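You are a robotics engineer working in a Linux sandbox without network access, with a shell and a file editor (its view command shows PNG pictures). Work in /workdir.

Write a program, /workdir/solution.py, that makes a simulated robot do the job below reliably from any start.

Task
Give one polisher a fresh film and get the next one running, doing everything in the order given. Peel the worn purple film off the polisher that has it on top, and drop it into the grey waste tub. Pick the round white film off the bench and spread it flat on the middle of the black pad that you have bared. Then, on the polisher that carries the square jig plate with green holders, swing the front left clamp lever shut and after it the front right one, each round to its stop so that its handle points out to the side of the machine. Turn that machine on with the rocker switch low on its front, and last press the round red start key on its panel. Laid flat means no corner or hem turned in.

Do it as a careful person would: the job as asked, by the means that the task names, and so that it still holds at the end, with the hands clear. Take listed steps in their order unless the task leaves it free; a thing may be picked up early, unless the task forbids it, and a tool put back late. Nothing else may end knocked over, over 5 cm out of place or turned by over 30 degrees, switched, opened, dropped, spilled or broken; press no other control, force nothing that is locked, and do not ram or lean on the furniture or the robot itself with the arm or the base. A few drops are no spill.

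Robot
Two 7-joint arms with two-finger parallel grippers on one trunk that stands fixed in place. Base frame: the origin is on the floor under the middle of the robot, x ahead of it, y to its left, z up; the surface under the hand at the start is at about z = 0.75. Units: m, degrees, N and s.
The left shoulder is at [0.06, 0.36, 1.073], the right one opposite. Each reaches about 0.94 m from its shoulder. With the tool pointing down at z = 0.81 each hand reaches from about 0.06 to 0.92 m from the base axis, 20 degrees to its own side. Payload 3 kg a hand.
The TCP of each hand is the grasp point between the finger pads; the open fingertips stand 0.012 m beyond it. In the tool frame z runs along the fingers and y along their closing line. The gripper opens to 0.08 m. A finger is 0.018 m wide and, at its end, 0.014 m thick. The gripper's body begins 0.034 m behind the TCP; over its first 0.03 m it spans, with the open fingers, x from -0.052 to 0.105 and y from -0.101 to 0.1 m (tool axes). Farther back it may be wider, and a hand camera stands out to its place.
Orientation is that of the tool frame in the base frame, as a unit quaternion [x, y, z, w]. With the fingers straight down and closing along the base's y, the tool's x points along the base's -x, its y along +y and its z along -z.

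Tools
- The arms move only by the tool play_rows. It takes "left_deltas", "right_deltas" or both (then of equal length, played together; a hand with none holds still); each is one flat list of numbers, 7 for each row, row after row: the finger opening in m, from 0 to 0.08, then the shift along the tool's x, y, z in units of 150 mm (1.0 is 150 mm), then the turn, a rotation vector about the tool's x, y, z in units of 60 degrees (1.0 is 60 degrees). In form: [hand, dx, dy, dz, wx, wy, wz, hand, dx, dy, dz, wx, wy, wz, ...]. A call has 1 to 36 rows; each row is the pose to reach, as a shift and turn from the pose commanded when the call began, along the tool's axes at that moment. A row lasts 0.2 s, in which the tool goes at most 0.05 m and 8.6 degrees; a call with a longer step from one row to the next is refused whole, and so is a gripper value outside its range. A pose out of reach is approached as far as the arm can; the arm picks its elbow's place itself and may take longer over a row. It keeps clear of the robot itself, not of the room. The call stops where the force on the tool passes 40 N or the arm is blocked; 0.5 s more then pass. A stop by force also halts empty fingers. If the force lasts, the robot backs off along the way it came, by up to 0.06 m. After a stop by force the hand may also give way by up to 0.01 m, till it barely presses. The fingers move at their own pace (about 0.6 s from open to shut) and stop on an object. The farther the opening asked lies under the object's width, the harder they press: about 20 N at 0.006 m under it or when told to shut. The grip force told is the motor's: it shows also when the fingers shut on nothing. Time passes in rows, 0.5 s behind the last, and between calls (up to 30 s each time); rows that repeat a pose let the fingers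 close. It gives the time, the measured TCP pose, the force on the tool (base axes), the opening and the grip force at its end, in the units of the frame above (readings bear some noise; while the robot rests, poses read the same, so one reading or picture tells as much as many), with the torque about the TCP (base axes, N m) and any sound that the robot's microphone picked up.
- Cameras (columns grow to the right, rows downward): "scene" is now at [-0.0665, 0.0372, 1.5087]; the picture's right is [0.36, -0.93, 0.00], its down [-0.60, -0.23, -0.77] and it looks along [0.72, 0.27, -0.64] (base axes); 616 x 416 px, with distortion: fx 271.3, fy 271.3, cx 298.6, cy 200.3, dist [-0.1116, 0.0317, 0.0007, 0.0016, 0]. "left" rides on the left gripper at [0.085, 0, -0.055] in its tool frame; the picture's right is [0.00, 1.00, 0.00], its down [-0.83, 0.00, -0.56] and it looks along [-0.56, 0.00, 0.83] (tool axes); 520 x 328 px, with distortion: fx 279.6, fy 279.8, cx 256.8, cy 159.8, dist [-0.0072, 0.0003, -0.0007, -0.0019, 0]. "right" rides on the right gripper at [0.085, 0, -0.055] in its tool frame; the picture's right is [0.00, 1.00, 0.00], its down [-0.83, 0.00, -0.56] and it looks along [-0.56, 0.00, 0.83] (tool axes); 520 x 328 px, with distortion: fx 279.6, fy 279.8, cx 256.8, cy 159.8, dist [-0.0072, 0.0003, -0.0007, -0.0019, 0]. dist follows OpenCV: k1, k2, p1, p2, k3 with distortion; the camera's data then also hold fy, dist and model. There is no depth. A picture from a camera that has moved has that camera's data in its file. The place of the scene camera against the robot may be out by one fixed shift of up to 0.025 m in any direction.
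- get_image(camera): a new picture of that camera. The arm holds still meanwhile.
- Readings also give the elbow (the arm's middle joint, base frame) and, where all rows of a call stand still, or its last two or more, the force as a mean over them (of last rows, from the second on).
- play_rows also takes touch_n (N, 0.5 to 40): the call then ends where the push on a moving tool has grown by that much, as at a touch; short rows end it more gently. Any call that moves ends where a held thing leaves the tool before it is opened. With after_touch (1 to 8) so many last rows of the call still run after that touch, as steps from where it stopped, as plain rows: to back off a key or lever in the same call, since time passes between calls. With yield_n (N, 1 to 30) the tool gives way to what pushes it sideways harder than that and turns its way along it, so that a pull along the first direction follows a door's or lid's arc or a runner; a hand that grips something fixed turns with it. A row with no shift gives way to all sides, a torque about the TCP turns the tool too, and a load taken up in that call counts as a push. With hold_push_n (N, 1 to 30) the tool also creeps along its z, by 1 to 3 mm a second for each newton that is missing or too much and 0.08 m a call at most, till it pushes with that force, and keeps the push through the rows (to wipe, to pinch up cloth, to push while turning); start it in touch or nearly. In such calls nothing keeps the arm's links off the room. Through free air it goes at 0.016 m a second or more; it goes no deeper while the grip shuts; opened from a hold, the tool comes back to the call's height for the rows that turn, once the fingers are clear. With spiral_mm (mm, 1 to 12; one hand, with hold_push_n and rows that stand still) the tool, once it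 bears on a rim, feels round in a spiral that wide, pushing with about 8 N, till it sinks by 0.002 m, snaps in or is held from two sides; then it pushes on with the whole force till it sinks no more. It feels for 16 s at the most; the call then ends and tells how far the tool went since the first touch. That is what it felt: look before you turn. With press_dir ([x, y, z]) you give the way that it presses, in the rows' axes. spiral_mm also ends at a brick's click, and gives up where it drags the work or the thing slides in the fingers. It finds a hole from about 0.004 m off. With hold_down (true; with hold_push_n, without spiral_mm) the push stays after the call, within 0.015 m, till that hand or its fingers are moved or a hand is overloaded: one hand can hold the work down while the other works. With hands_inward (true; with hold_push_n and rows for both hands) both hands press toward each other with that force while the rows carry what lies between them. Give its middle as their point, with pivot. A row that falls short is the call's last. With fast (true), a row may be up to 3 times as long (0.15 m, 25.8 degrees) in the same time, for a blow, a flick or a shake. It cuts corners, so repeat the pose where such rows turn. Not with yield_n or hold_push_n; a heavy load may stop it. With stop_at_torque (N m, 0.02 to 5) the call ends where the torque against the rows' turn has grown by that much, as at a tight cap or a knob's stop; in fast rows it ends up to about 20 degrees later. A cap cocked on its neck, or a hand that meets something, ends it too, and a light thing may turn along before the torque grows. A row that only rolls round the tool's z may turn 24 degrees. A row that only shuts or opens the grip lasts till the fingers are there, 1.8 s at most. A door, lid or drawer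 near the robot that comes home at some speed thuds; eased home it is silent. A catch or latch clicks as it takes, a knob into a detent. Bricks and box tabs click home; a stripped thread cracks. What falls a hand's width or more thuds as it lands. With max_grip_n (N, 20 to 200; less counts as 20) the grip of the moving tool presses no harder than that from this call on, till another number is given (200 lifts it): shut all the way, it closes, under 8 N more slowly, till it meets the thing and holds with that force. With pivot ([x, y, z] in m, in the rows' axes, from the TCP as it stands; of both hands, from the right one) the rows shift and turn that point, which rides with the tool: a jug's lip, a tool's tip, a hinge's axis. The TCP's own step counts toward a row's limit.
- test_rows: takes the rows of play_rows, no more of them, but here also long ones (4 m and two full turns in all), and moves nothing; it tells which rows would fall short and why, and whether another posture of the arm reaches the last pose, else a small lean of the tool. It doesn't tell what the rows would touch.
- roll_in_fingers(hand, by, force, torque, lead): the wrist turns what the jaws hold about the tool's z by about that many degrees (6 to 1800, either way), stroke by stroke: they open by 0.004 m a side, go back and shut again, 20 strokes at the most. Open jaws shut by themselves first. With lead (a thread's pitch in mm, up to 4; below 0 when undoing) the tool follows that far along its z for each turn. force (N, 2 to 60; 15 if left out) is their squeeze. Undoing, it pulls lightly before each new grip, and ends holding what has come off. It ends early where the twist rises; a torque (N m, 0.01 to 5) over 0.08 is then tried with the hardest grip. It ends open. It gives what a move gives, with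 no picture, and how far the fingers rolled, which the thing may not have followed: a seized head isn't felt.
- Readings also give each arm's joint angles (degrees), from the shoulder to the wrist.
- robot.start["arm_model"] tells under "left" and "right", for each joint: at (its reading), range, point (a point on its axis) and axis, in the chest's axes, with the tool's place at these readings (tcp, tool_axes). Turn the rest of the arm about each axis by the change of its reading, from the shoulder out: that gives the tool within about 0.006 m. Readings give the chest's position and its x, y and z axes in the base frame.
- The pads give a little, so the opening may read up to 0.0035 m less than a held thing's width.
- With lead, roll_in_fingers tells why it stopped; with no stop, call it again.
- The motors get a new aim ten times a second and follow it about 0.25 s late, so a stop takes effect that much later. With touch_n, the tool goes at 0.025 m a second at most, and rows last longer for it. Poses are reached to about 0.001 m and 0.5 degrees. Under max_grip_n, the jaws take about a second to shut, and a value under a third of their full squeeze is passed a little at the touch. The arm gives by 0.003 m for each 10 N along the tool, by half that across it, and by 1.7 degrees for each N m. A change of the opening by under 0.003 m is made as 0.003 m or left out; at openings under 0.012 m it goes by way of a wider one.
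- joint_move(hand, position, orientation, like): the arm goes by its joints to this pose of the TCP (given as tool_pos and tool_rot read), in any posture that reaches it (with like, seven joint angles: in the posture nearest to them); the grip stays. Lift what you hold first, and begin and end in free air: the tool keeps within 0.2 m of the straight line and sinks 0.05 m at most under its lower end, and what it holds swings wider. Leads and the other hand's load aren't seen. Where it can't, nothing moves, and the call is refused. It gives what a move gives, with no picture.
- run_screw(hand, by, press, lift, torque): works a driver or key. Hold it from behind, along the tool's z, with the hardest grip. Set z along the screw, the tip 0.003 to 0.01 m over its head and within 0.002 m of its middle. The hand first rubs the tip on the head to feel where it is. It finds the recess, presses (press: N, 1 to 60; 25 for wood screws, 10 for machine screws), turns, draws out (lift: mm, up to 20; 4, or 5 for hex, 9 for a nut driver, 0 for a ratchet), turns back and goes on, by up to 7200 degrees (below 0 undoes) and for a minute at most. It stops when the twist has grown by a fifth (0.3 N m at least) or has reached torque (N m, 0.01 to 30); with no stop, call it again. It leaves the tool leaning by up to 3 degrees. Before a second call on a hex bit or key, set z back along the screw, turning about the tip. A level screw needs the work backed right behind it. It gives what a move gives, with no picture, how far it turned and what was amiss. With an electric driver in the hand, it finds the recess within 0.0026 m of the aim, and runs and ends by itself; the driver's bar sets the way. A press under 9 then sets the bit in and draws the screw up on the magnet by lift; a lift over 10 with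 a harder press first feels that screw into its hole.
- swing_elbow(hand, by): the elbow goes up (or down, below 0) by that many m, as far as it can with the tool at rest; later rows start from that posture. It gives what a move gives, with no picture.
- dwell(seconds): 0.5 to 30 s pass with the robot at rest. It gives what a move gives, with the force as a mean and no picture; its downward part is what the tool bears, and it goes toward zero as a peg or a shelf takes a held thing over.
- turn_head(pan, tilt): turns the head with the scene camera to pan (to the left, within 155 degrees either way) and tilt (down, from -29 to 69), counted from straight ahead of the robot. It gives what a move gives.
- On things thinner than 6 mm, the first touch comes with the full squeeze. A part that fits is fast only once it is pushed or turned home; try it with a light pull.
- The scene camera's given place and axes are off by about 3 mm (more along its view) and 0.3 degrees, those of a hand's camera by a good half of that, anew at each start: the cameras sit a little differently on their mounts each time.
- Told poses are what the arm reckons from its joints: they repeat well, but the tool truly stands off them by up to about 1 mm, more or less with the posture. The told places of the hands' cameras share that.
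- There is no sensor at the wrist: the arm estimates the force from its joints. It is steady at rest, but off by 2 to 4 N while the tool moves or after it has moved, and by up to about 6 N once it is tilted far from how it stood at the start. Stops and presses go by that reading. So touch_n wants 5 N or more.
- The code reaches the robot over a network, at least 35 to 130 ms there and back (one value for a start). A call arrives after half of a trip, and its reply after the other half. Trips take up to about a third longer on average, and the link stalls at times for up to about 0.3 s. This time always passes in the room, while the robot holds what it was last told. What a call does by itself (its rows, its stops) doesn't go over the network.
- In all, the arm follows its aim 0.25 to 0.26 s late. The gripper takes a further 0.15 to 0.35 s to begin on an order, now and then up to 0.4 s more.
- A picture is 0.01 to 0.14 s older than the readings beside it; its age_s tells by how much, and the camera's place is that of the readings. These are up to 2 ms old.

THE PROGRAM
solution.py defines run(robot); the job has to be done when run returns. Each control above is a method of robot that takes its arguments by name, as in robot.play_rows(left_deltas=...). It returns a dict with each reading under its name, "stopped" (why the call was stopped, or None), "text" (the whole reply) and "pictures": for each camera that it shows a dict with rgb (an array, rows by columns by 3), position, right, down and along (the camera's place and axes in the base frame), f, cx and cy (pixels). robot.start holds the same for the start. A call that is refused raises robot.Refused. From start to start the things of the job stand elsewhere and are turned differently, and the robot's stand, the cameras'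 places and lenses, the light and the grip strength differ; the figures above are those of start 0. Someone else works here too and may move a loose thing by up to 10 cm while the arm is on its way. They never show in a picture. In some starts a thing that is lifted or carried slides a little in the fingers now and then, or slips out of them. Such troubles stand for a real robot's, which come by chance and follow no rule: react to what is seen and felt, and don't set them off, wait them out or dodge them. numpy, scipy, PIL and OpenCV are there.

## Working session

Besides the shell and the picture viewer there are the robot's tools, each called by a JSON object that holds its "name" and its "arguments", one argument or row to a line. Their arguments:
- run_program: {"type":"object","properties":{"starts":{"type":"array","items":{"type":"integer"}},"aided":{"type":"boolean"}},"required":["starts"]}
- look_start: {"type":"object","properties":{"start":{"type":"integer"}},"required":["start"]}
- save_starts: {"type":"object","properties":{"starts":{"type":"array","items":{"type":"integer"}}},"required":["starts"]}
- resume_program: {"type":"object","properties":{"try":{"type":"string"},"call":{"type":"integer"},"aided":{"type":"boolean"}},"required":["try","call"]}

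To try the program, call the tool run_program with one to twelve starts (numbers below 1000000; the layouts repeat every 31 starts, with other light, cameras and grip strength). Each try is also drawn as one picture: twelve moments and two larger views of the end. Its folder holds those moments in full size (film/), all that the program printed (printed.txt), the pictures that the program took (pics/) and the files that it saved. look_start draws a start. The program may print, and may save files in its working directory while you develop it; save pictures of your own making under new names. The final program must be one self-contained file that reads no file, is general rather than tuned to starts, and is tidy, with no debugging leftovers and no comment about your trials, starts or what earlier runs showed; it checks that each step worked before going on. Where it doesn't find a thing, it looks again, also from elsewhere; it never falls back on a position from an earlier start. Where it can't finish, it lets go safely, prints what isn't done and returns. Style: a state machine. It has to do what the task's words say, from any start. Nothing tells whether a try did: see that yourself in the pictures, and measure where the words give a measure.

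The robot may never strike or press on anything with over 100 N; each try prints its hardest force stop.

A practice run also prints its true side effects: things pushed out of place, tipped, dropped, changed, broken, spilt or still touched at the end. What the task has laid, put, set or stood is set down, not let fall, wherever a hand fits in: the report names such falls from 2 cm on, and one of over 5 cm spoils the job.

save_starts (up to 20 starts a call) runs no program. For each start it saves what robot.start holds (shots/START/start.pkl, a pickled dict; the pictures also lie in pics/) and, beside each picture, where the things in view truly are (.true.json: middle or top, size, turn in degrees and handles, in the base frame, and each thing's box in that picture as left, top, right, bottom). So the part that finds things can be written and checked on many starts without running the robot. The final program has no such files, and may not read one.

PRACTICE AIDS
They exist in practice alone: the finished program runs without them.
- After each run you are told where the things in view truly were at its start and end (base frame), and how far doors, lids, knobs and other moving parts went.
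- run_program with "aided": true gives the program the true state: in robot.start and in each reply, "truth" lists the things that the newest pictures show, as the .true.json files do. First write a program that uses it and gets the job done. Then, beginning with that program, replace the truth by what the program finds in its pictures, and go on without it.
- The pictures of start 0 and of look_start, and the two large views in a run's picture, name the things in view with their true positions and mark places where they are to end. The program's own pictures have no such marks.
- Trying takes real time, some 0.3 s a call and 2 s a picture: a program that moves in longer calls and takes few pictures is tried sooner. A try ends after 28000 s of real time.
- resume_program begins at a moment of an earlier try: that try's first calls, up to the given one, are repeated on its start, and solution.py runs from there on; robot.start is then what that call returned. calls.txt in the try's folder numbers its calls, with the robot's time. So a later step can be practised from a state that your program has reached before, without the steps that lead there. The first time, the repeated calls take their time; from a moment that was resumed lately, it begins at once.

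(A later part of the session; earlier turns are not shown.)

```bash
cd /workdir && cat dev/x9.py dev/x3.py; ls runs | tail -20; cat runs/027_start22/log.txt | cut -c1-210 | head -170
```

```text
def run(robot):
    spy = Spy(robot); spy.verbose = False; job = Job(spy); job.survey(); job.find_tub(); job.find_fresh(); a = job.left
    def T():
        return min((t for t in TR['now'] if t['name'] == 'polishing film'), key=lambda t: np.linalg.norm(np.array(t['centre']) - a.position))
    def S(): t = T(); return 't%.0f c%s o%.2f' % ((t['top_z'] - 0.75) * 1e3, ','.join(str(round((c[2] - 0.75) * 1e3)) for c in t['own_corners']), t['lies_open'])
    home = job.film.copy(); job.come_down(home); a.look()
    a.move(home + 0.033 * UP); a.swing_elbow_to(1.12); L('X', [int(q) for q in spy.last['left_joint angles']])
    for depth, off in ((0.001, (0, 0)), (0.001, (0.003, 0)), (0.001, (0, 0.003)), (0.0015, (0, 0)), (0.002, (0, 0)), (0.002, (-0.004, 0.003)), (0.003, (0, 0))):
        c = np.array(T()['centre']) + vec(*off, 0); c[2] = 0.75
        a.grip = OPEN; R = job.upright(job.first); touching = c + TIP_LENGTH * UP
        a.move(touching + 0.01 * UP, R, step=0.01, touch_n=15); free = a.push; tq = np.array(spy.last['left_ft_torque'])
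        r = a.play([(touching + h * UP, R) for h in [0.007, 0.004, 0.001] + [-depth] * 3])
        s = 'z%.1f F %.1f/%.1f' % ((a.position[2] - touching[2]) * 1e3, r.get('left_mean force', [0, 0, 99])[2] - free, a.push - free)
        r = a.play([(a.position, a.rotation)] * 3); s += ' %.1f/%.1f' % (r.get('left_mean force', [0, 0, 99])[2] - free, a.push - free)
        s += ' tilt %s tq %s' % (Rotation.from_matrix(a.rotation @ R.T).as_rotvec(degrees=True)[:2].round(2), (np.array(r['left_ft_torque']) - tq)[:2].round(2))
        s += ' | ' + S()
        for g in (0.068, 0.054): a.set_grip(g); s += ' | F%.0f ' % (a.push - free) + S()
        a.shift(0.006 * UP, 0.039); a.move(c + 0.04 * UP, R, step=0.01); s += ' | UP ' + S()
        a.move(home + 0.036 * UP, step=0.012); a.set_grip(0.057); a.set_grip(OPEN); a.look()
        L('X', depth, off, s, '| END', S())
_s = Job.start
def start(self):
    r = _s(self)
    for n in range(3):
        self.view_panel(); rep = self.robot.dwell(seconds=1); L('X text', rep['text'][-150:].replace('\n', ' | '))
    return r
Job.start = start
023_start22
023_start5
024_start2
024_start22
024_start5
025_start2
025_start22
026_start12
027_start2
027_start22
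027_start5
027_start6
028_start0
028_start1
028_start12
028_start9
029_start2
029_start22
029_start5
029_start7
STATE survey t=0
    1 r n13 [0.42, -0.5499, 1.2496] F [-0.3, -1.9, 0.5] g 0.08 q [11, -31, -28, 118, -14, 89, -13]    
    2 l n6  [0.3365, 0.4313, 1.1348] F [1.1, 0.3, 0.9] g 0.08 q [-8, -43, -4, 146, -2, 87, -11]    film [0.562, 0.469, 1.019] top 1.019 c [0, 0, 0, 0] o 1.00
    3 l n2  [0.3272, 0.4656, 1.1301] F [1.4, -0.7, -0.2] g 0.08 q [-10, -43, -6, 147, -7, 86, -13]    film [0.562, 0.469, 1.019] top 1.019 c [0, 0, 0, 0] o 1.00
    4 image left
  FIT PANEL [ 0.5552  0.4684  0.     -0.054 ] match 0.99 
STATE find_worn t=6
    5 l n2  [0.3267, 0.4714, 1.1352] F [0.6, 0.0, 0.8] g 0.08 q [-10, -44, -9, 146, -5, 86, -16]    film [0.562, 0.469, 1.019] top 1.019 c [0, 0, 0, 0] o 1.00
    6 l n7  [0.5323, 0.4717, 1.1436] F [-1.2, 0.6, -1.2] g 0.08 q [-6, -13, -6, 122, -1, 70, -12]    film [0.562, 0.469, 1.019] top 1.019 c [0, 0, 0, 0] o 1.00
    7 image left
  FIT FILM [0.5637 0.4702 1.019  0.    ] match 1.00 err [1.7 1.2]
STATE peel t=9
    8 l n4  [0.5645, 0.4699, 1.0691] F [-0.1, 1.0, -1.4] g 0.08 q [-5, -5, -6, 124, 0, 60, -11]    film [0.562, 0.469, 1.019] top 1.019 c [0, 0, 0, 0] o 1.00
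    9 l n4  [0.5647, 0.4704, 1.0421] F [0.6, 1.1, -1.2] g 0.08 q [-5, -3, -6, 127, 0, 56, -12]    film [0.562, 0.469, 1.019] top 1.019 c [0, 0, 0, 0] o 1.00
   10 l n6  [0.5644, 0.4691, 1.0319] F [-0.3, 0.7, 6.5] g 0.08 q [-5, -2, -6, 128, 0, 54, -11]    film [0.562, 0.469, 1.019] top 1.019 c [0, 0, 0, 0] o 1.00
   11 l n1  [0.5645, 0.4693, 1.0319] F [-0.7, 0.3, 5.5] g 0.0384 q [-5, -2, -6, 128, 0, 54, -12]    film [0.563, 0.469, 1.02] top 1.023 c [-1, -1, -1, -1] o 1.00
   12 l n1  [0.5642, 0.4689, 1.0323] F [0.1, -0.2, 6.2] g 0.0016 q [-5, -3, -6, 128, 0, 54, -11]    film [0.563, 0.469, 1.022] top 1.037 c [-3, 2, -2, 4] o 0.87
   13 l n2  [0.5642, 0.4693, 1.0387] F [0.1, -0.1, -0.4] g 0.0016 q [-5, -3, -6, 127, 0, 55, -11]    film [0.562, 0.469, 1.024] top 1.040 c [-5, -5, -1, 0] o 0.85
   14 l n3  [0.5643, 0.4692, 1.0589] F [0.3, 0.9, -0.3] g 0.0016 q [-5, -4, -6, 126, 0, 58, -11]    film [0.562, 0.469, 1.037] top 1.059 c [-11, -17, -12, -16] o 0.74
   15 l n3  [0.5649, 0.4692, 1.1355] F [0.2, 1.3, -1.4] g 0.0016 q [-5, -7, -6, 117, -1, 70, -11]    film [0.563, 0.469, 1.112] top 1.135 c [-11, -12, -8, -14] o 0.64
   16 l n7  [0.3268, 0.4697, 1.1332] F [-0.3, 0.4, 0.3] g 0.0016 q [-10, -44, -9, 146, -5, 86, -15]    film [0.321, 0.468, 1.11] top 1.141 c [-7, -3, -11, -21] o 0.64
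   17 l n5  [0.3265, 0.3181, 1.1206] F [0.4, 1.2, -0.1] g 0.0016 q [-2, -39, 7, 144, 5, 94, 2]    film [0.316, 0.318, 1.099] top 1.141 c [4, 5, -22, -27] o 0.61
   18 image left
STATE dump t=25
   19 l n2  [0.3274, 0.319, 1.1206] F [0.6, 1.4, -0.1] g 0.0016 q [-2, -39, 7, 144, 5, 94, 2]    film [0.318, 0.318, 1.099] top 1.141 c [5, 5, -22, -27] o 0.61
   20 image left
  FIT TUB [ 0.2659  0.1833  0.85   75.9638] match 0.75 err [ 0.9 -0.7] yaw -0.0
   21 l n9  [0.2656, 0.1842, 1.0885] F [1.4, 0.6, -2.0] g 0.0016 q [-5, -48, 38, 146, 18, 95, 60]    film [0.258, 0.188, 1.066] top 1.089 c [6, -21, -20, -9] o 0.59
   22 image left
   23 l n7  [0.2658, 0.1827, 0.9402] F [1.5, 0.7, -0.8] g 0.0016 q [-8, -36, 52, 160, 26, 69, 62]    film [0.258, 0.187, 0.917] top 0.941 c [7, -20, -20, -10] o 0.57
   24 l n1  [0.2658, 0.1827, 0.9402] F [1.6, 0.7, -0.8] g 0.0796 q [-8, -36, 52, 160, 26, 69, 62]    film [0.27, 0.191, 0.764] top 0.793 c [-10, -10, 17, 5] o 1.00
   25 l n5  [0.2667, 0.1838, 1.0897] F [1.5, -0.7, -0.7] g 0.0796 q [-6, -47, 38, 146, 18, 95, 60]    film [0.27, 0.191, 0.764] top 0.793 c [-10, -10, 17, 5] o 1.00
   26 l n9  [0.3278, 0.3135, 1.12] F [1.0, 0.6, 0.2] g 0.0796 q [-1, -39, 7, 144, 6, 94, 2]    film [0.27, 0.191, 0.764] top 0.793 c [-10, -10, 17, 5] o 1.00
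   27 image left
  FIT TUB [ 0.2654  0.1831  0.85   76.3041] match 0.67 err [ 0.4 -0.9] yaw 0.3
  INFO rim [ 0.5611 -0.0633 -0.073  -0.2323]
STATE find_fresh t=38
   28 l n4  [0.3261, 0.3883, 1.0809] F [1.2, 0.7, 0.2] g 0.0796 q [-6, -38, 1, 150, -1, 87, -5]    film [0.29, 0.45, 0.75] top 0.750 c [0, 0, 0, 0] o 1.00
   29 image left
  FIT FILM [0.2908 0.4509 0.75   0.    ] match 0.98 err [0.8 0.9]
STATE pick t=41
   30 l n6  [0.2905, 0.45, 0.9003] F [0.9, -0.4, 0.6] g 0.0796 q [-12, -24, -10, 170, -5, 52, -17]    film [0.29, 0.45, 0.75] top 0.750 c [0, 0, 0, 0] o 1.00
   31 l n7  [0.2912, 0.4512, 0.7996] F [0.8, 2.1, -0.1] g 0.0796 q [-94, -28, 101, 172, 86, 27, -78]    film [0.29, 0.45, 0.75] top 0.750 c [0, 0, 0, 0] o 1.00
   32 image left
  FIT FILM [0.2925 0.4516 0.75   0.    ] match 0.97 err [2.5 1.6]
   33 l n2  [0.2927, 0.4513, 0.783] F [0.0, 1.7, -0.6] g 0.0796 q [-103, -30, 111, 169, 93, 28, -83]    film [0.29, 0.45, 0.75] top 0.750 c [0, 0, 0, 0] o 1.00
   34 swing_elbow -0.21099999999999985 q [-82, -76, 109, 171, 107, 73, -74] [0.095, 0.039, 1.1191] 
   35 l n3  [0.2927, 0.452, 0.7727] F [0.3, 1.4, -0.7] g 0.0796 q [-83, -77, 112, 171, 110, 73, -75]    film [0.29, 0.45, 0.75] top 0.750 c [0, 0, 0, 0] o 1.00
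   36 l n6  [0.2918, 0.4514, 0.7636] F [0.7, 1.7, 1.2] g 0.0796 q [-84, -76, 114, 170, 112, 73, -75]    film [0.29, 0.45, 0.75] top 0.750 c [0, 0, 0, 0] o 1.00
   37 l n1  [0.2917, 0.4517, 0.7636] F [0.0, 1.3, 5.5] g 0.067 q [-84, -76, 114, 170, 112, 73, -75]    film [0.29, 0.45, 0.754] top 0.770 c [8, -4, -4, -4] o 0.97
   38 l n1  [0.2919, 0.4515, 0.7636] F [0.0, 1.8, 5.9] g 0.0544 q [-84, -76, 114, 170, 112, 72, -75]    film [0.289, 0.449, 0.755] top 0.776 c [10, -5, -5, -5] o 0.87
   39 l n1  [0.292, 0.4519, 0.7637] F [0.4, 1.5, 6.1] g 0.0418 q [-84, -76, 114, 170, 111, 73, -75]    film [0.289, 0.448, 0.757] top 0.781 c [9, -7, -7, -6] o 0.76
   40 l n1  [0.2923, 0.4509, 0.7676] F [0.4, 2.4, -1.2] g 0.032 q [-84, -76, 113, 170, 110, 73, -75]    film [0.29, 0.449, 0.764] top 0.784 c [-1, -14, -13, -9] o 0.66
   41 l n4  [0.2921, 0.4516, 0.7897] F [-0.6, 0.9, -1.4] g 0.032 q [-81, -77, 107, 172, 105, 74, -74]    film [0.289, 0.451, 0.784] top 0.804 c [-12, -14, -13, -21] o 0.59
   42 image left
  FIT FILM [0.3174 0.48   0.75   0.    ] match 0.26 err [28.4 29. ]
STATE lay t=58
   43 swing_elbow 0.2798999999999998 q [-126, -10, 126, 171, 78, 8, -77] [0.1771, 0.3109, 1.374] 
   44 l n7  [0.3267, 0.4512, 0.9297] F [-0.1, 1.5, 1.5] g 0.032 q [-71, -48, 60, 165, 43, 65, -52]    film [0.323, 0.451, 0.924] top 0.953 c [-6, -5, -18, -29] o 0.58
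   45 l n10 [0.327, 0.4705, 1.1351] F [1.0, 0.4, -1.2] g 0.032 q [-73, -57, 36, 144, 25, 94, -53]    film [0.323, 0.47, 1.129] top 1.156 c [-7, -5, -17, -28] o 0.59
   46 l n11 [0.5639, 0.4704, 1.1356] F [0.2, 1.6, 0.5] g 0.032 q [-95, -31, 70, 116, 29, 77, -35]    film [0.561, 0.47, 1.129] top 1.149 c [-12, -13, -12, -20] o 0.58
   47 l n7  [0.5641, 0.4703, 1.0652] F [1.2, 1.4, 0.3] g 0.032 q [-98, -30, 77, 123, 31, 67, -35]    film [0.561, 0.47, 1.059] top 1.079 c [-12, -14, -13, -21] o 0.58
   48 l n1  [0.5641, 0.4703, 1.0653] F [1.1, 1.4, 0.2] g 0.05 q [-97, -30, 77, 123, 31, 67, -35]    film [0.558, 0.476, 1.024] top 1.034 c [1, -5, 1, -4] o 1.00
   49 l n1  [0.5641, 0.4703, 1.0653] F [1.2, 1.4, 0.3] g 0.08 q [-97, -30, 77, 123, 31, 67, -35]    film [0.558, 0.476, 1.024] top 1.034 c [1, -5, 1, -4] o 1.00
STATE centre t=72
   50 l n3  [0.5634, 0.4708, 1.135] F [0.5, 1.6, -0.1] g 0.08 q [-94, -31, 69, 116, 30, 76, -35]    film [0.558, 0.476, 1.024] top 1.034 c [1, -5, 1, -4] o 1.00
   51 l n2  [0.532, 0.4713, 1.1449] F [0.0, 0.5, -0.1] g 0.08 q [-88, -34, 61, 120, 30, 78, -37]    film [0.558, 0.476, 1.024] top 1.034 c [1, -5, 1, -4] o 1.00
   52 image left
  FIT FILM [0.5594 0.4771 1.019  0.    ] match 0.72 err [1.4 1.1]
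   53 l n4  [0.5616, 0.4734, 1.0682] F [0.3, 0.6, -0.7] g 0.06 q [-97, -30, 76, 123, 32, 67, -36]    film [0.558, 0.476, 1.024] top 1.034 c [1, -5, 1, -4] o 1.00
   54 l n4  [0.5617, 0.4734, 1.0421] F [0.1, 1.8, -0.8] g 0.06 q [-99, -29, 79, 125, 32, 63, -36]    film [0.558, 0.476, 1.024] top 1.034 c [1, -5, 1, -4] o 1.00
   55 l n6  [0.5623, 0.4737, 1.0319] F [0.1, 1.8, 4.6] g 0.06 q [-100, -28, 81, 126, 32, 62, -36]    film [0.558, 0.476, 1.021] top 1.026 c [3, -2, 3, -1] o 1.00
   56 l n4  [0.5655, 0.4686, 1.0321] F [-1.3, 4.7, 4.0] g 0.0596 q [-100, -29, 82, 126, 33, 62, -36]    film [0.561, 0.472, 1.02] top 1.025 c [5, -1, 3, 0] o 1.00
   57 l n4  [0.566, 0.4665, 1.0551] F [0.3, 0.9, -1.5] g 0.06 q [-98, -29, 78, 124, 32, 65, -35]    film [0.561, 0.471, 1.023] top 1.029 c [4, -4, 1, -4] o 1.00
STATE centre t=82
   58 l n3  [0.5657, 0.4672, 1.1348] F [0.4, 1.1, -1.3] g 0.06 q [-95, -30, 70, 116, 29, 77, -34]    film [0.561, 0.471, 1.023] top 1.029 c [4, -4, 1, -4] o 1.00
   59 l n2  [0.5327, 0.4716, 1.1449] F [0.3, 0.3, -0.5] g 0.06 q [-88, -34, 61, 120, 31, 78, -38]    film [0.561, 0.471, 1.023] top 1.029 c [4, -4, 1, -4] o 1.00
   60 image left
  FIT FILM [0.5644 0.4723 1.019  0.    ] match 0.87 err [3.4 1.3]
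   61 l n7  [0.3272, 0.4709, 1.1352] F [0.0, -0.1, -0.3] g 0.08 q [-73, -56, 36, 144, 25, 94, -53]    film [0.561, 0.471, 1.023] top 1.029 c [4, -4, 1, -4] o 1.00
   62 l n5  [0.3271, 0.4177, 1.25] F [0.1, 1.2, -1.0] g 0.08 q [-70, -63, 28, 132, 25, 105, -48]    film [0.561, 0.471, 1.023] top 1.029 c [4, -4, 1, -4] o 1.00
   63 joint_move  q [-11, -50, 0, 134, 0, 95, -11] [-0.1251, 0.3229, 1.3391] 
STATE left_lever t=90
   64 r n5  [0.3529, -0.55, 1.1354] F [0.5, 0.3, 0.2] g 0.08 q [5, -45, -30, 143, -21, 78, -12]    
   65 r n15 [0.3419, -0.03, 1.0798] F [-0.1, 2.2, 2.0] g 0.08 q [28, -21, 19, 138, 8, 62, 43]    
   66 image right
  FIT PANEL [ 0.56   -0.0219  0.     -1.0123] match 0.99 err [-0.9  1.3]
   67 r n3  [0.3332, 0.0229, 1.1357] F [0.8, 0.5, -0.9] g 0.0 q [28, -17, 23, 126, 7, 69, 49]    
   68 r n8  [0.4598, 0.0205, 1.1251] F [0.4, 0.7, 0.3] g 0.0 q [26, -1, 16, 111, 0, 69, 0]    
   69 r n6  [0.4606, 0.0212, 1.0564] F [1.1, -0.2, 0.9] g 0.0 q [26, 1, 16, 118, 0, 59, 0]    
   70 r n22 [0.4223, 0.0937, 1.0556] F [-0.2, -2.5, 0.1] g 0.0 q [31, 6, 20, 112, -2, 60, 79]    
   71 r n8  [0.4317, 0.108, 1.057] F [-2.0, -2.6, 1.5] g 0.0 q [32, 9, 20, 108, -3, 62, 79]  STOP stopped in row 7 (right hand): the force on the tool changed by as muc heard: click 
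   72 r n2  [0.4262, 0.1064, 1.0555] F [1.4, -0.3, 2.7] g 0.0 q [32, 8, 20, 110, -4, 61, 80]    
   73 r n5  [0.4255, 0.1067, 1.1257] F [0.2, -0.7, 0.8] g 0.0 q [32, 6, 20, 103, -2, 70, 79]    
STATE right_lever t=112
   74 r n6  [0.4341, -0.0703, 1.1258] F [1.1, 0.5, -0.1] g 0.0 q [25, -15, 11, 126, 3, 68, 52]    
   75 r n6  [0.4344, -0.0701, 1.0561] F [-0.1, -0.3, 0.6] g 0.0 q [24, -11, 12, 134, 3, 57, 53]    
   76 r n23 [0.433, -0.1524, 1.0563] F [-1.3, 1.4, 0.0] g 0.0 q [31, -19, -1, 142, 0, 57, -29]    
   77 r n8  [0.4493, -0.1607, 1.0555] F [-5.4, 1.2, 1.7] g 0.0 q [30, -17, -3, 140, -1, 57, -31]  STOP stopped in row 8 (right hand): the force on the tool changed by as muc heard: click 
   78 r n2  [0.4435, -0.1632, 1.056] F [1.6, 0.1, 0.3] g 0.0 q [30, -19, -2, 141, -1, 57, -30]    
   79 r n5  [0.4429, -0.163, 1.1264] F [0.7, 0.2, 0.1] g 0.0 q [30, -22, -2, 134, -1, 68, -30]    
STATE switch_on t=127
   80 r n12 [0.4201, -0.5501, 1.2499] F [0.0, 1.1, 1.0] g 0.0 q [3, -29, -23, 119, -11, 88, -17]    
   81 l n13 [0.3387, -0.0374, 1.1348] F [0.1, 1.2, -1.4] g 0.08 q [-10, -34, 58, 127, 24, 66, 35]    film [0.27, 0.191, 0.764] top 0.793 c [-10, -10, 17, 5] o 1.00
   82 l n5  [0.3447, -0.0378, 0.9796] F [-0.2, 3.0, -2.2] g 0.08 q [-20, -45, 86, 146, 28, 27, 49]    film [0.27, 0.191, 0.764] top 0.793 c [-10, -10, 17, 5] o 1.00
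   83 image left
  FIT PANEL [ 0.561  -0.0186  0.     -0.3847] match 1.00 err [0.6 3. ]
   84 l n5  [0.3448, -0.134, 0.894] F [0.0, 2.3, -0.8] g 0.08 q [-41, -54, 109, 127, 30, 30, 62]    film [0.27, 0.191, 0.764] top 0.793 c [-10, -10, 17, 5] o 1.00
   85 l n7  [0.3585, -0.1496, 0.7914] F [-0.9, 3.3, -1.7] g 0.08 q [-53, -62, 123, 120, 35, 23, 63]    film [0.27, 0.191, 0.764] top 0.793 c [-10, -10, 17, 5] o 1.00
   86 l n10 [0.3789, -0.1503, 0.791] F [-1.4, 1.6, -1.4] g 0.08 q [-56, -63, 123, 118, 35, 23, 62]  STOP stopped in row 8 (left hand): the force on the tool changed by as much heard: click film [0.27, 0.191, 0.
   87 l n3  [0.359, -0.1503, 0.7908] F [-1.1, 0.9, -2.0] g 0.08 q [-53, -63, 123, 120, 36, 23, 63]    film [0.27, 0.191, 0.764] top 0.793 c [-10, -10, 17, 5] o 1.00
   88 l n5  [0.3443, -0.1324, 0.9241] F [-1.0, 1.3, -2.9] g 0.08 q [-38, -52, 104, 128, 29, 33, 61]    film [0.27, 0.191, 0.764] top 0.793 c [-10, -10, 17, 5] o 1.00
   89 l n4  [0.3454, -0.0374, 0.9803] F [-0.8, 1.1, -1.9] g 0.08 q [-20, -45, 86, 146, 27, 27, 50]    film [0.27, 0.191, 0.764] top 0.793 c [-10, -10, 17, 5] o 1.00
   90 image left
  FIT PANEL [ 0.5607 -0.0195  0.     -0.5012] match 1.00 err [0.2 2.3]
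  INFO lit 0.30571496
STATE start t=145
   91 l n5  [0.3441, -0.1342, 0.8943] F [-1.0, 1.7, -2.7] g 0.08 q [-41, -54, 109, 127, 30, 30, 63]    film [0.27, 0.191, 0.764] top 0.793 c [-10, -10, 17, 5] o 1.00
   92 l n4  [0.3843, -0.1206, 0.8837] F [-1.2, 2.3, -2.2] g 0.08 q [-48, -53, 112, 127, 31, 26, 58]    film [0.27, 0.191, 0.764] top 0.793 c [-10, -10, 17, 5] o 1.00
   93 l n10 [0.4023, -0.1207, 0.875] F [-2.1, 1.9, -2.4] g 0.08 q [-52, -54, 114, 125, 31, 25, 57]  STOP stopped in row 8 (left hand): the force on the tool changed by as much heard: click film [0.27, 0.191, 0.
   94 l n2  [0.3852, -0.1206, 0.8831] F [-0.3, 1.3, -2.9] g 0.08 q [-48, -53, 112, 127, 31, 26, 58]    film [0.27, 0.191, 0.764] top 0.793 c [-10, -10, 17, 5] o 1.00
   95 l n3  [0.3432, -0.1347, 0.9249] F [-0.4, 1.8, -2.1] g 0.08 q [-38, -52, 105, 128, 28, 33, 62]    film [0.27, 0.191, 0.764] top 0.793 c [-10, -10, 17, 5] o 1.00
   96 l n4  [0.3453, -0.0373, 0.9797] F [0.0, 1.5, -0.2] g 0.08 q [-20, -44, 86, 147, 26, 26, 51]    film [0.27, 0.191, 0.764] top 0.793 c [-10, -10, 17, 5] o 1.00
   97 image left
  FIT PANEL [ 0.5612 -0.0187  0.     -0.2312] match 1.00 err [1.  2.4]
X text -0.3968, 1.3851] | chest position: [-0.0001, 0.0001, 1.073] | chest axes: [[1.0, 0.0, 0.0], [0.0, 1.0, 0.0], [0.0, 0.0, 1.0]] | head pan, tilt: [18.3, 47.6]
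   99 l n2  [0.3459, -0.0383, 0.9796] F [-0.3, 2.2, 0.2] g 0.08 q [-21, -45, 86, 146, 26, 27, 51]    film [0.27, 0.191, 0.764] top 0.793 c [-10, -10, 17, 5] o 1.00
  100 image left
  FIT PANEL [ 0.5611 -0.0188  0.     -0.4864] match 1.00 err [0.6 3. ]
X text -0.3968, 1.3851] | chest position: [-0.0001, 0.0001, 1.073] | chest axes: [[1.0, 0.0, 0.0], [0.0, 1.0, 0.0], [0.0, 0.0, 1.0]] | head pan, tilt: [18.3, 47.6]
  102 l n2  [0.3464, -0.0371, 0.9794] F [-0.5, 1.7, -0.1] g 0.08 q [-20, -44, 86, 146, 26, 27, 51]    film [0.27, 0.191, 0.764] top 0.793 c [-10, -10, 17, 5] o 1.00
  103 image left
  FIT PANEL [ 0.5608 -0.0185  0.     -0.2585] match 1.00 err [0.6 2.7]
X text -0.3968, 1.3851] | chest position: [-0.0001, 0.0001, 1.073] | chest axes: [[1.0, 0.0, 0.0], [0.0, 1.0, 0.0], [0.0, 0.0, 1.0]] | head pan, tilt: [18.3, 47.6]
  105 r n2  [0.4205, -0.5496, 1.2498] F [0.1, 1.4, -0.1] g 0.0 q [3, -29, -23, 119, -11, 88, -17]    
  106 l n15 [0.3266, 0.4206, 1.2487] F [0.6, 1.0, -1.6] g 0.08 q [-7, -50, -3, 134, -2, 95, -9]    film [0.561, 0.471, 1.023] top 1.029 c [4, -4, 1, -4] o 1.00
  107 joint_move  q [-14, -50, 0, 134, 0, 95, -13] [-0.1229, 0.3132, 1.3389] 
PRINT The job is done.
```

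```bash
cd /workdir && for s in 2 22 5 7; do echo "== $s"; grep '^X' runs/029_start$s/log.txt | cut -c1-330; done; for s in 0 12; do echo "== $s"; grep '^X' runs/028_start$s/log.txt | cut -c1-330; done
```

```text
== 2
X [-77, -75, 107, 166, 103, 71, -63]
X 0.001 (0, 0) z0.0 F 3.7/4.1 3.9/3.9 tilt [0. 0.] tq [ 0.04 -0.13] | t0 c0,0,0,0 o1.00 | F4 t18 c0,0,0,0 o1.00 | F4 t32 c0,0,1,0 o0.87 | UP t1 c0,0,0,0 o1.00 | END t1 c0,0,0,0 o1.00
X 0.001 (0.003, 0) z0.2 F 1.4/0.9 1.1/1.1 tilt [-0.   -0.11] tq [-0.02  0.26] | t1 c0,0,0,0 o1.00 | F3 t18 c0,0,0,0 o0.97 | F3 t26 c0,0,0,0 o0.83 | UP t58 c20,13,29,19 o0.60 | END t1 c0,0,0,0 o1.00
X 0.001 (0, 0.003) z0.0 F 3.0/5.4 3.5/4.2 tilt [-0.   -0.46] tq [0.01 0.02] | t1 c0,0,0,0 o1.00 | F4 t9 c0,0,0,0 o1.00 | F4 t19 c0,2,0,1 o0.92 | UP t53 c14,6,27,16 o0.76 | END t1 c0,0,0,0 o1.00
X 0.0015 (0, 0) z0.1 F 2.3/2.3 2.1/2.0 tilt [-0.   -0.11] tq [0.1  0.02] | t1 c0,0,0,0 o1.00 | F2 t17 c0,0,0,0 o0.97 | F2 t26 c0,0,0,0 o0.84 | UP t57 c25,20,25,16 o0.54 | END t1 c0,0,0,0 o1.00
X 0.002 (0, 0) z0.1 F 5.8/5.8 5.6/5.6 tilt [0.   0.11] tq [-0.02 -0.05] | t1 c0,0,0,0 o1.00 | F6 t19 c2,4,2,3 o0.94 | F6 t25 c4,7,3,5 o0.81 | UP t55 c45,8,37,3 o0.68 | END t1 c0,0,0,0 o1.00
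X 0.002 (-0.004, 0.003) z0.0 F 5.4/5.4 5.3/5.3 tilt [-0.   -0.23] tq [-0.13  0.11] | t1 c0,0,0,0 o1.00 | F8 t28 c24,0,19,1 o0.91 | F7 t39 c35,1,30,2 o0.78 | UP t64 c61,21,55,28 o0.69 | END t34 c8,27,6,5 o0.97
X 0.003 (0, 0) z0.0 F 8.3/8.5 8.3/8.1 tilt [0.   0.34] tq [-0.04 -0.21] | t25 c13,1,24,0 o0.97 | F8 t40 c39,0,37,0 o0.77 | F8 t49 c40,0,40,0 o0.59 | UP t25 c4,17,17,10 o0.99 | END t25 c4,18,17,10 o0.99
== 22
X [-82, -74, 109, 172, 106, 72, -75]
X 0.001 (0, 0) z0.1 F 3.3/3.0 3.3/3.4 tilt [0. 0.] tq [ 0.   -0.01] | t0 c0,0,0,0 o1.00 | F4 t11 c0,0,0,0 o1.00 | F4 t21 c0,1,0,1 o0.92 | UP t53 c20,13,22,19 o0.70 | END t1 c0,0,1,0 o1.00
X 0.001 (0.003, 0) z0.1 F 3.9/3.0 4.1/4.0 tilt [-0.   -0.11] tq [-0.04 -0.03] | t1 c0,0,1,0 o1.00 | F4 t16 c0,0,0,1 o0.99 | F4 t23 c0,0,0,1 o0.86 | UP t70 c11,5,38,29 o0.62 | END t1 c0,0,0,0 o1.00
X 0.001 (0, 0.003) z0.4 F 3.3/2.0 3.6/2.5 tilt [-0.   -0.11] tq [-0.07  0.12] | t1 c0,0,0,0 o1.00 | F3 t17 c0,0,0,0 o1.00 | F2 t25 c0,1,0,0 o0.86 | UP t56 c27,15,20,23 o0.57 | END t1 c0,0,0,0 o1.00
X 0.0015 (0, 0) z0.1 F 5.8/6.9 5.8/7.2 tilt [-0.   -0.11] tq [-0.1   0.13] | t1 c0,0,0,0 o1.00 | F7 t21 c13,0,9,0 o0.99 | F6 t32 c16,0,15,0 o0.83 | UP t55 c23,18,27,24 o0.57 | END t9 c0,2,1,7 o1.00
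X 0.002 (0, 0) z0.3 F 4.9/5.5 5.2/5.3 tilt [0.   0.11] tq [-0.02 -0.03] | t8 c6,1,4,0 o1.00 | F3 t21 c1,0,0,0 o0.97 | F5 t27 c1,1,0,0 o0.83 | UP t71 c44,25,14,2 o0.61 | END t9 c1,2,0,8 o1.00
X 0.002 (-0.004, 0.003) z0.2 F 5.5/5.0 4.9/4.9 tilt [-0.   -0.11] tq [-0.12 -0.21] | t9 c6,0,5,1 o1.00 | F5 t20 c1,0,0,0 o0.97 | F6 t27 c1,1,0,0 o0.83 | UP t63 c25,15,37,26 o0.60 | END t9 c9,0,4,0 o1.00
X 0.003 (0, 0) z0.2 F 11.6/4.4 11.9/4.1 tilt [-0.   -0.11] tq [ 0.33 -0.21] | t5 c5,0,2,0 o1.00 | F17 t22 c4,1,11,0 o0.95 | F13 t29 c4,4,13,0 o0.82 | UP t75 c0,17,60,30 o0.72 | END t12 c12,0,3,1 o1.00
== 5
X [87, 51, -71, 157, 90, 48, -64]
X 0.001 (0, 0) z0.2 F 3.7/3.9 3.9/4.0 tilt [0. 0.] tq [0.11 0.38] | t0 c0,0,0,0 o1.00 | F4 t18 c0,0,0,0 o1.00 | F4 t28 c0,0,0,0 o0.87 | UP t67 c11,15,32,29 o0.56 | END t4 c1,1,0,0 o1.00
X 0.001 (0.003, 0) z-0.2 F 3.0/3.0 3.0/3.0 tilt [0. 0.] tq [ 0.08 -0.18] | t4 c1,2,0,0 o1.00 | F3 t18 c0,0,0,0 o0.96 | F4 t25 c0,0,0,0 o0.82 | UP t62 c16,7,32,23 o0.60 | END t4 c1,1,0,0 o1.00
X 0.001 (0, 0.003) z0.1 F 6.6/7.1 6.4/6.3 tilt [-0.   -0.11] tq [-0.17  0.1 ] | t4 c1,1,0,0 o1.00 | F5 t19 c0,0,0,0 o0.97 | F5 t26 c0,0,0,0 o0.83 | UP t58 c27,16,23,22 o0.54 | END t1 c0,0,0,1 o1.00
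X 0.0015 (0, 0) z-0.1 F 3.9/3.7 3.9/3.9 tilt [0.   0.34] tq [-0.02 -0.03] | t1 c0,0,0,0 o1.00 | F4 t20 c1,0,0,0 o1.00 | F5 t32 c8,0,0,0 o0.87 | UP t68 c3,20,44,24 o0.71 | END t3 c0,2,0,0 o1.00
X 0.002 (0, 0) z-0.1 F 3.7/3.1 3.7/3.9 tilt [0. 0.] tq [-0.12  0.01] | t3 c0,2,0,0 o1.00 | F4 t18 c0,0,0,1 o0.96 | F6 t26 c0,0,0,1 o0.83 | UP t64 c5,5,42,17 o0.75 | END t5 c2,0,0,0 o1.00
X 0.002 (-0.004, 0.003) z0.0 F 3.1/1.1 2.9/2.5 tilt [0.   0.23] tq [-0.16  0.03] | t5 c2,0,0,0 o1.00 | F2 t22 c4,1,0,0 o0.98 | F2 t35 c13,1,1,0 o0.82 | UP t83 c6,0,57,43 o0.65 | END t15 c0,11,1,1 o1.00
X 0.003 (0, 0) z-0.1 F 9.2/9.5 9.4/9.4 tilt [-0.   -0.11] tq [0.25 0.16] | t9 c0,0,1,0 o1.00 | F9 t21 c0,0,0,0 o0.95 | F10 t28 c0,0,0,2 o0.80 | UP t78 c1,1,52,34 o0.62 | END t15 c0,10,1,1 o1.00
== 7
X [89, 58, -71, 149, 88, 54, -54]
X 0.001 (0, 0) z0.0 F 2.0/2.0 2.0/2.0 tilt [-0.   -0.34] tq [ 0.32 -0.17] | t0 c0,0,0,0 o1.00 | F3 t17 c0,0,0,0 o1.00 | F3 t27 c0,0,0,0 o0.91 | UP t63 c38,24,1,8 o0.81 | END t1 c0,0,0,0 o1.00
X 0.001 (0.003, 0) z0.2 F 5.2/3.6 4.9/5.2 tilt [ 0.11 -0.11] tq [-0.13  0.1 ] | t1 c0,0,0,0 o1.00 | F4 t1 c0,0,0,0 o1.00 | F4 t19 c0,0,0,0 o0.96 | UP t50 c15,16,26,17 o0.74 | END t1 c0,0,0,0 o1.00
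X 0.001 (0, 0.003) z-0.2 F 4.7/4.6 4.7/4.5 tilt [-0.   -0.11] tq [-0.22  0.19] | t1 c0,0,0,0 o1.00 | F4 t1 c0,0,0,0 o1.00 | F4 t16 c0,1,0,4 o0.99 | UP t1 c0,0,0,0 o1.00 | END t1 c0,0,0,0 o1.00
X 0.0015 (0, 0) z0.0 F 4.6/4.4 4.3/4.3 tilt [0.11 0.11] tq [-0.46 -0.06] | t1 c0,0,0,0 o1.00 | F5 t19 c0,0,0,1 o0.98 | F5 t28 c0,1,1,2 o0.85 | UP t53 c26,12,30,16 o0.64 | END t1 c0,0,0,0 o1.00
X 0.002 (0, 0) z0.0 F 4.9/4.9 5.0/5.1 tilt [0. 0.] tq [-0.14  0.09] | t1 c0,0,0,0 o1.00 | F6 t20 c0,0,0,0 o0.94 | F5 t26 c0,1,1,2 o0.79 | UP t59 c32,20,31,15 o0.59 | END t1 c0,0,0,0 o1.00
X 0.002 (-0.004, 0.003) z-0.1 F 8.0/8.1 7.9/8.0 tilt [-0.   -0.11] tq [ 0.11 -0.01] | t1 c0,0,0,0 o1.00 | F8 t20 c0,1,0,0 o0.96 | F7 t26 c1,1,0,0 o0.83 | UP t57 c32,13,26,15 o0.54 | END t2 c0,0,0,0 o1.00
X 0.003 (0, 0) z-0.1 F 7.5/7.3 7.4/7.3 tilt [-0.   -0.23] tq [-0.01  0.01] | t1 c0,0,0,0 o1.00 | F10 t18 c0,0,0,0 o0.96 | F10 t26 c1,1,0,1 o0.81 | UP t59 c32,17,30,18 o0.60 | END t2 c0,0,0,0 o1.00
== 0
X 0.08 0.012 0.011 z2 top6 c[-2, -2, -2, -2] o1.00 | z0 top0 c[0, 0, 0, 0] o1.00 | z0 top0 c[0, 0, 0, 0] o1.00 | z0 top0 c[0, 0, 0, 0] o1.00 | END z0 top0 c[0, 0, 0, 0] o1.00
X 0.08 0.017 0.011 z7 top21 c[-7, -7, -7, -7] o0.91 | z0 top0 c[0, 0, 0, 0] o1.00 | z0 top0 c[0, 0, 0, 0] o1.00 | z0 top0 c[0, 0, 0, 0] o1.00 | END z0 top0 c[0, 0, 0, 0] o1.00
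X 0.08 0.022 0.011 z8 top24 c[-8, -8, -8, -8] o0.88 | z16 top35 c[-16, -16, -15, -16] o0.76 | z47 top67 c[-16, -18, -12, -12] o0.66 | z127 top148 c[-17, -18, -12, -12] o0.68 | END z0 top1 c[0, 0, 0, 0] o1.00
X 0.08 0.022 0.018 z8 top24 c[-8, -8, -8, -8] o0.87 | z18 top37 c[-18, -17, -17, -17] o0.71 | z45 top68 c[-13, -22, -11, -10] o0.66 | z126 top149 c[-13, -22, -11, -10] o0.64 | END z0 top1 c[0, 0, 0, 0] o1.00
X 0.08 0.028 0.011 z9 top26 c[-9, -9, -9, -8] o0.80 | z15 top36 c[-14, -15, -14, -15] o0.74 | z45 top69 c[-15, -25, -3, -14] o0.64 | z124 top149 c[-15, -24, -3, -14] o0.63 | END z0 top0 c[0, 0, 0, 0] o1.00
X 0.08 0.034 0.011 z10 top29 c[-10, -9, -10, -9] o0.75 | z18 top37 c[-14, -18, -12, -18] o0.66 | z47 top69 c[-10, -23, -6, -18] o0.55 | z126 top151 c[-3, -17, -13, -26] o0.55 | END z0 top1 c[0, 0, 0, 0] o1.00
== 12
X 0.06 0.012 0.011 z5 top16 c[-4, -5, -5, -5] o0.96 | z9 top36 c[-8, -9, -9, -9] o0.89 | z0 top0 c[0, 0, 0, 0] o1.00 | z0 top0 c[0, 0, 0, 0] o1.00 | END z0 top0 c[0, 0, 0, 0] o1.00
X 0.06 0.017 0.011 z6 top23 c[-6, -6, -6, -6] o0.89 | z11 top30 c[-11, -11, -11, -11] o0.81 | z38 top57 c[-14, -18, -19, -7] o0.63 | z117 top137 c[-14, -17, -19, -6] o0.61 | END z1 top4 c[0, -1, 0, 1] o1.00
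X 0.06 0.022 0.011 z6 top24 c[-6, -6, -6, -6] o0.87 | z11 top30 c[-11, -11, -11, -11] o0.75 | z39 top61 c[-12, -13, -14, -18] o0.61 | z119 top142 c[-11, -13, -13, -18] o0.61 | END z2 top5 c[-2, 2, 0, 0] o1.00
X 0.06 0.022 0.018 z6 top21 c[-6, -4, -6, 3] o0.85 | z12 top32 c[-11, -12, -12, -11] o0.68 | z39 top63 c[-8, -19, -12, -23] o0.48 | z119 top143 c[-7, -18, -12, -23] o0.48 | END z2 top5 c[1, -2, 0, 2] o1.00
X 0.06 0.028 0.011 z7 top26 c[-4, -2, -7, 5] o0.80 | z12 top34 c[-3, -12, -11, -12] o0.69 | z39 top63 c[5, -23, -2, -28] o0.56 | z119 top143 c[5, -23, -2, -27] o0.56 | END z1 top4 c[2, -1, 1, 3] o1.00
X 0.06 0.034 0.011 z8 top37 c[13, -2, 7, -8] o0.77 | z11 top49 c[26, -9, 5, -9] o0.69 | z39 top92 c[44, 7, -14, -31] o0.55 | z117 top173 c[46, -4, -27, -26] o0.55 | END z8 top25 c[-7, -3, -6, 12] o1.00
```

```bash
cd /workdir && grep -n -B12 -A40 'passed its limit' runs/027_start2/log.txt | cut -c1-230 | head -120
```

```text
26-   20 l n7  [0.5829, 0.4203, 1.1444] F [-0.6, -0.8, -0.4] g 0.0797 q [0, -6, -5, 114, 0, 71, -6]    film [0.612, 0.414, 1.019] top 1.019 c [0, 0, 0, 0] o 1.00
27-   21 image left
28-STATE peel t=34
29-   22 l n4  [0.6141, 0.4136, 1.0691] F [-0.3, -0.5, -0.8] g 0.0797 q [0, 1, -5, 116, 0, 61, -5]    film [0.612, 0.414, 1.019] top 1.019 c [0, 0, 0, 0] o 1.00
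30-   23 l n4  [0.6141, 0.4136, 1.042] F [-0.3, -0.2, 1.2] g 0.0797 q [0, 3, -5, 119, 0, 57, -5]    film [0.612, 0.414, 1.019] top 1.019 c [0, 0, 0, 0] o 1.00
31-   24 l n6  [0.6147, 0.4133, 1.0324] F [-1.0, 0.8, 5.8] g 0.0797 q [0, 3, -5, 119, 0, 56, -5]    film [0.613, 0.414, 1.019] top 1.019 c [0, 0, 0, 0] o 1.00
32-   25 l n3  [0.6152, 0.4133, 1.0323] F [-1.0, 0.7, 6.9] g 0.0797 q [0, 3, -5, 119, 0, 56, -5]    film [0.613, 0.414, 1.019] top 1.019 c [0, 0, 0, 0] o 1.00
33-   26 l n1  [0.6151, 0.4131, 1.0323] F [-0.9, 0.8, 7.5] g 0.0395 q [0, 3, -5, 119, 0, 56, -5]    film [0.613, 0.414, 1.02] top 1.027 c [-1, -1, -1, -1] o 1.00
34-   27 l n1  [0.6156, 0.4134, 1.0323] F [-0.5, 0.9, 8.8] g 0.0016 q [0, 3, -5, 119, 0, 55, -5]    film [0.614, 0.414, 1.025] top 1.046 c [-6, 6, -3, 7] o 0.68
35-   28 l n2  [0.6146, 0.4135, 1.0375] F [-0.8, 1.4, -0.7] g 0.0016 q [0, 3, -5, 119, 0, 57, -5]    film [0.613, 0.414, 1.027] top 1.048 c [-8, -8, -8, -2] o 0.68
36-   29 l n3  [0.6142, 0.4136, 1.0593] F [-0.4, -0.5, -0.2] g 0.0016 q [0, 2, -5, 117, 0, 60, -5]    film [0.612, 0.414, 1.043] top 1.068 c [-16, -14, -17, -16] o 0.55
37-   30 l n3  [0.6146, 0.4127, 1.135] F [-0.7, -0.4, 0.5] g 0.0016 q [0, 0, -5, 109, 0, 70, -5]    film [0.613, 0.413, 1.118] top 1.143 c [-16, -11, -16, -12] o 0.47
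38:   31 l n7  [0.575, 0.414, 1.1349] F [-1.3, -0.9, 1.1] g 0.0016 q [0, -7, -5, 117, 0, 70, -5]  STOP stopped in row 3 (left hand): the force on the tool passed its limit a  film [0.573, 0.414, 1.118] top 1.143 c [-16, -11, -17, 
39-PRINT Could not peel the purple film off: the left hand met something on its way.
40-STATE find_worn t=48
41-   32 l n2  [0.5829, 0.42, 1.1438] F [-0.1, -0.1, -2.2] g 0.0796 q [0, -6, -5, 114, 0, 71, -6]    film [0.609, 0.473, 1.022] top 1.033 c [-10, 2, -3, -4] o 1.00
42-   33 image left
43-STATE peel t=50
44-   34 l n4  [0.6193, 0.4451, 1.0694] F [-1.8, -1.7, -1.5] g 0.0796 q [-1, 3, -7, 114, 0, 61, -9]    film [0.609, 0.473, 1.022] top 1.033 c [-10, 2, -3, -4] o 1.00
45-   35 l n4  [0.619, 0.4443, 1.0424] F [-1.3, -0.9, -0.8] g 0.0796 q [-1, 4, -7, 117, 0, 58, -9]    film [0.609, 0.473, 1.022] top 1.033 c [-10, 2, -3, -4] o 1.00
46-   36 l n6  [0.6189, 0.4443, 1.0318] F [-1.1, -0.1, 5.9] g 0.0796 q [-1, 5, -6, 118, 0, 56, -8]    film [0.61, 0.472, 1.024] top 1.039 c [3, 8, -1, -6] o 1.00
47-   37 l n1  [0.6194, 0.4453, 1.0317] F [-1.7, 1.9, 5.9] g 0.04 q [-1, 5, -7, 118, 0, 56, -9]    film [0.61, 0.462, 1.026] top 1.051 c [-5, 23, 24, -6] o 0.78
48-   38 l n1  [0.6191, 0.4464, 1.0321] F [-1.4, 3.2, 7.0] g 0.0044 q [-1, 5, -7, 118, 0, 56, -9]    film [0.611, 0.453, 1.028] top 1.054 c [7, 25, 24, -3] o 0.60
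49-   39 l n2  [0.6181, 0.4437, 1.0387] F [-0.4, 0.6, 0.7] g 0.0038 q [-1, 4, -6, 117, 0, 57, -9]    film [0.61, 0.45, 1.032] top 1.061 c [-11, 28, 27, -15] o 0.61
50-   40 l n3  [0.6198, 0.4449, 1.0585] F [0.4, -0.2, -0.5] g 0.0037 q [-1, 3, -6, 115, 0, 60, -9]    film [0.611, 0.451, 1.048] top 1.081 c [-14, 33, 30, -28] o 0.53
51-   41 l n3  [0.6193, 0.4444, 1.1354] F [-1.2, -0.6, 0.5] g 0.0036 q [-1, 1, -6, 107, 0, 71, -8]    film [0.611, 0.45, 1.124] top 1.158 c [-14, 34, 31, -30] o 0.50
52-   42 l n8  [0.3779, 0.4459, 1.1342] F [-0.1, 1.0, -0.3] g 0.0036 q [-5, -42, -7, 147, -5, 75, -9]    film [0.369, 0.451, 1.123] top 1.157 c [-16, 34, 31, -30] o 0.49
53-   43 l n6  [0.3773, 0.2678, 1.1205] F [0.1, -0.7, 1.5] g 0.0036 q [3, -27, 8, 136, 7, 91, 8]    film [0.365, 0.273, 1.113] top 1.153 c [0, 40, 18, -43] o 0.44
54-   44 image left
55-STATE dump t=67
56-   45 l n2  [0.3771, 0.2681, 1.1206] F [-0.9, -0.6, 0.4] g 0.0036 q [3, -28, 8, 136, 7, 90, 9]    film [0.365, 0.273, 1.113] top 1.153 c [-1, 40, 18, -43] o 0.44
57-   46 image left
58-  FIT TUB [ 0.3102  0.0819  0.85   87.6751] match 0.92 err [ 1.2 -1.1] yaw -0.3
59-   47 l n10 [0.3107, 0.0821, 1.0107] F [-0.6, -0.8, -2.0] g 0.0018 q [4, -34, 43, 153, 28, 56, 80]    film [0.3, 0.079, 0.997] top 1.034 c [-25, 37, 32, -34] o 0.30
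60-   48 image left
61-   49 l n8  [0.3096, 0.0824, 0.8596] F [-1.3, 0.8, -1.4] g 0.0018 q [-11, -5, 62, 160, 13, 22, 93]    film [0.3, 0.079, 0.846] top 0.883 c [-26, 37, 32, -34] o 0.29
62-   50 l n1  [0.3096, 0.0823, 0.8597] F [-1.3, 0.6, -1.3] g 0.0798 q [-11, -5, 62, 160, 13, 22, 93]    film [0.314, 0.095, 0.764] top 0.781 c [17, -3, 14, -8] o 0.88
63-   51 l n5  [0.3099, 0.0815, 1.0101] F [0.5, -1.4, 0.3] g 0.0798 q [4, -35, 43, 153, 28, 56, 81]    film [0.313, 0.095, 0.763] top 0.786 c [8, 1, 21, -9] o 0.88
64-   52 l n10 [0.3775, 0.2117, 1.1207] F [-2.6, -0.3, -0.7] g 0.0798 q [6, -25, 12, 134, 11, 89, 15]    film [0.313, 0.095, 0.763] top 0.786 c [8, 1, 21, -9] o 0.88
65-   53 image left
66-  FIT TUB [ 0.3101  0.082   0.85   87.5042] match 0.75 err [ 1.1 -1. ] yaw -0.5
67-  INFO rim [ 0.4981  0.2055 -0.0063 -0.2302]
68-STATE find_fresh t=81
69-   54 l n5  [0.3772, 0.339, 1.0795] F [-2.2, -0.1, 0.4] g 0.0798 q [0, -28, 2, 143, 2, 85, 1]    film [0.34, 0.4, 0.75] top 0.750 c [0, 0, 0, 0] o 1.00
70-   55 image left
71-  FIT FILM [0.3409 0.4004 0.75   0.    ] match 0.98 err [0.9 0.4]
72-STATE pick t=84
73-   56 l n6  [0.3417, 0.3999, 0.9008] F [-2.2, -0.9, -0.2] g 0.0798 q [-5, -22, -3, 169, -2, 43, -6]    film [0.34, 0.4, 0.75] top 0.750 c [0, 0, 0, 0] o 1.00
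74-   57 l n7  [0.3413, 0.4007, 0.7996] F [-0.4, 0.8, -2.1] g 0.0798 q [-88, -32, 104, 166, 84, 32, -64]    film [0.34, 0.4, 0.75] top 0.750 c [0, 0, 0, 0] o 1.00
75-   58 image left
76-  FIT FILM [0.3419 0.4002 0.75   0.    ] match 0.97 err [1.9 0.2]
77-   59 l n2  [0.3416, 0.4004, 0.783] F [-0.3, 0.0, -1.5] g 0.0798 q [-94, -34, 111, 164, 89, 32, -68]    film [0.34, 0.4, 0.75] top 0.750 c [0, 0, 0, 0] o 1.00
78-   60 swing_elbow -0.19509999999999983 q [-77, -75, 107, 166, 103, 71, -63] [0.0679, 0.039, 1.1299] 
```

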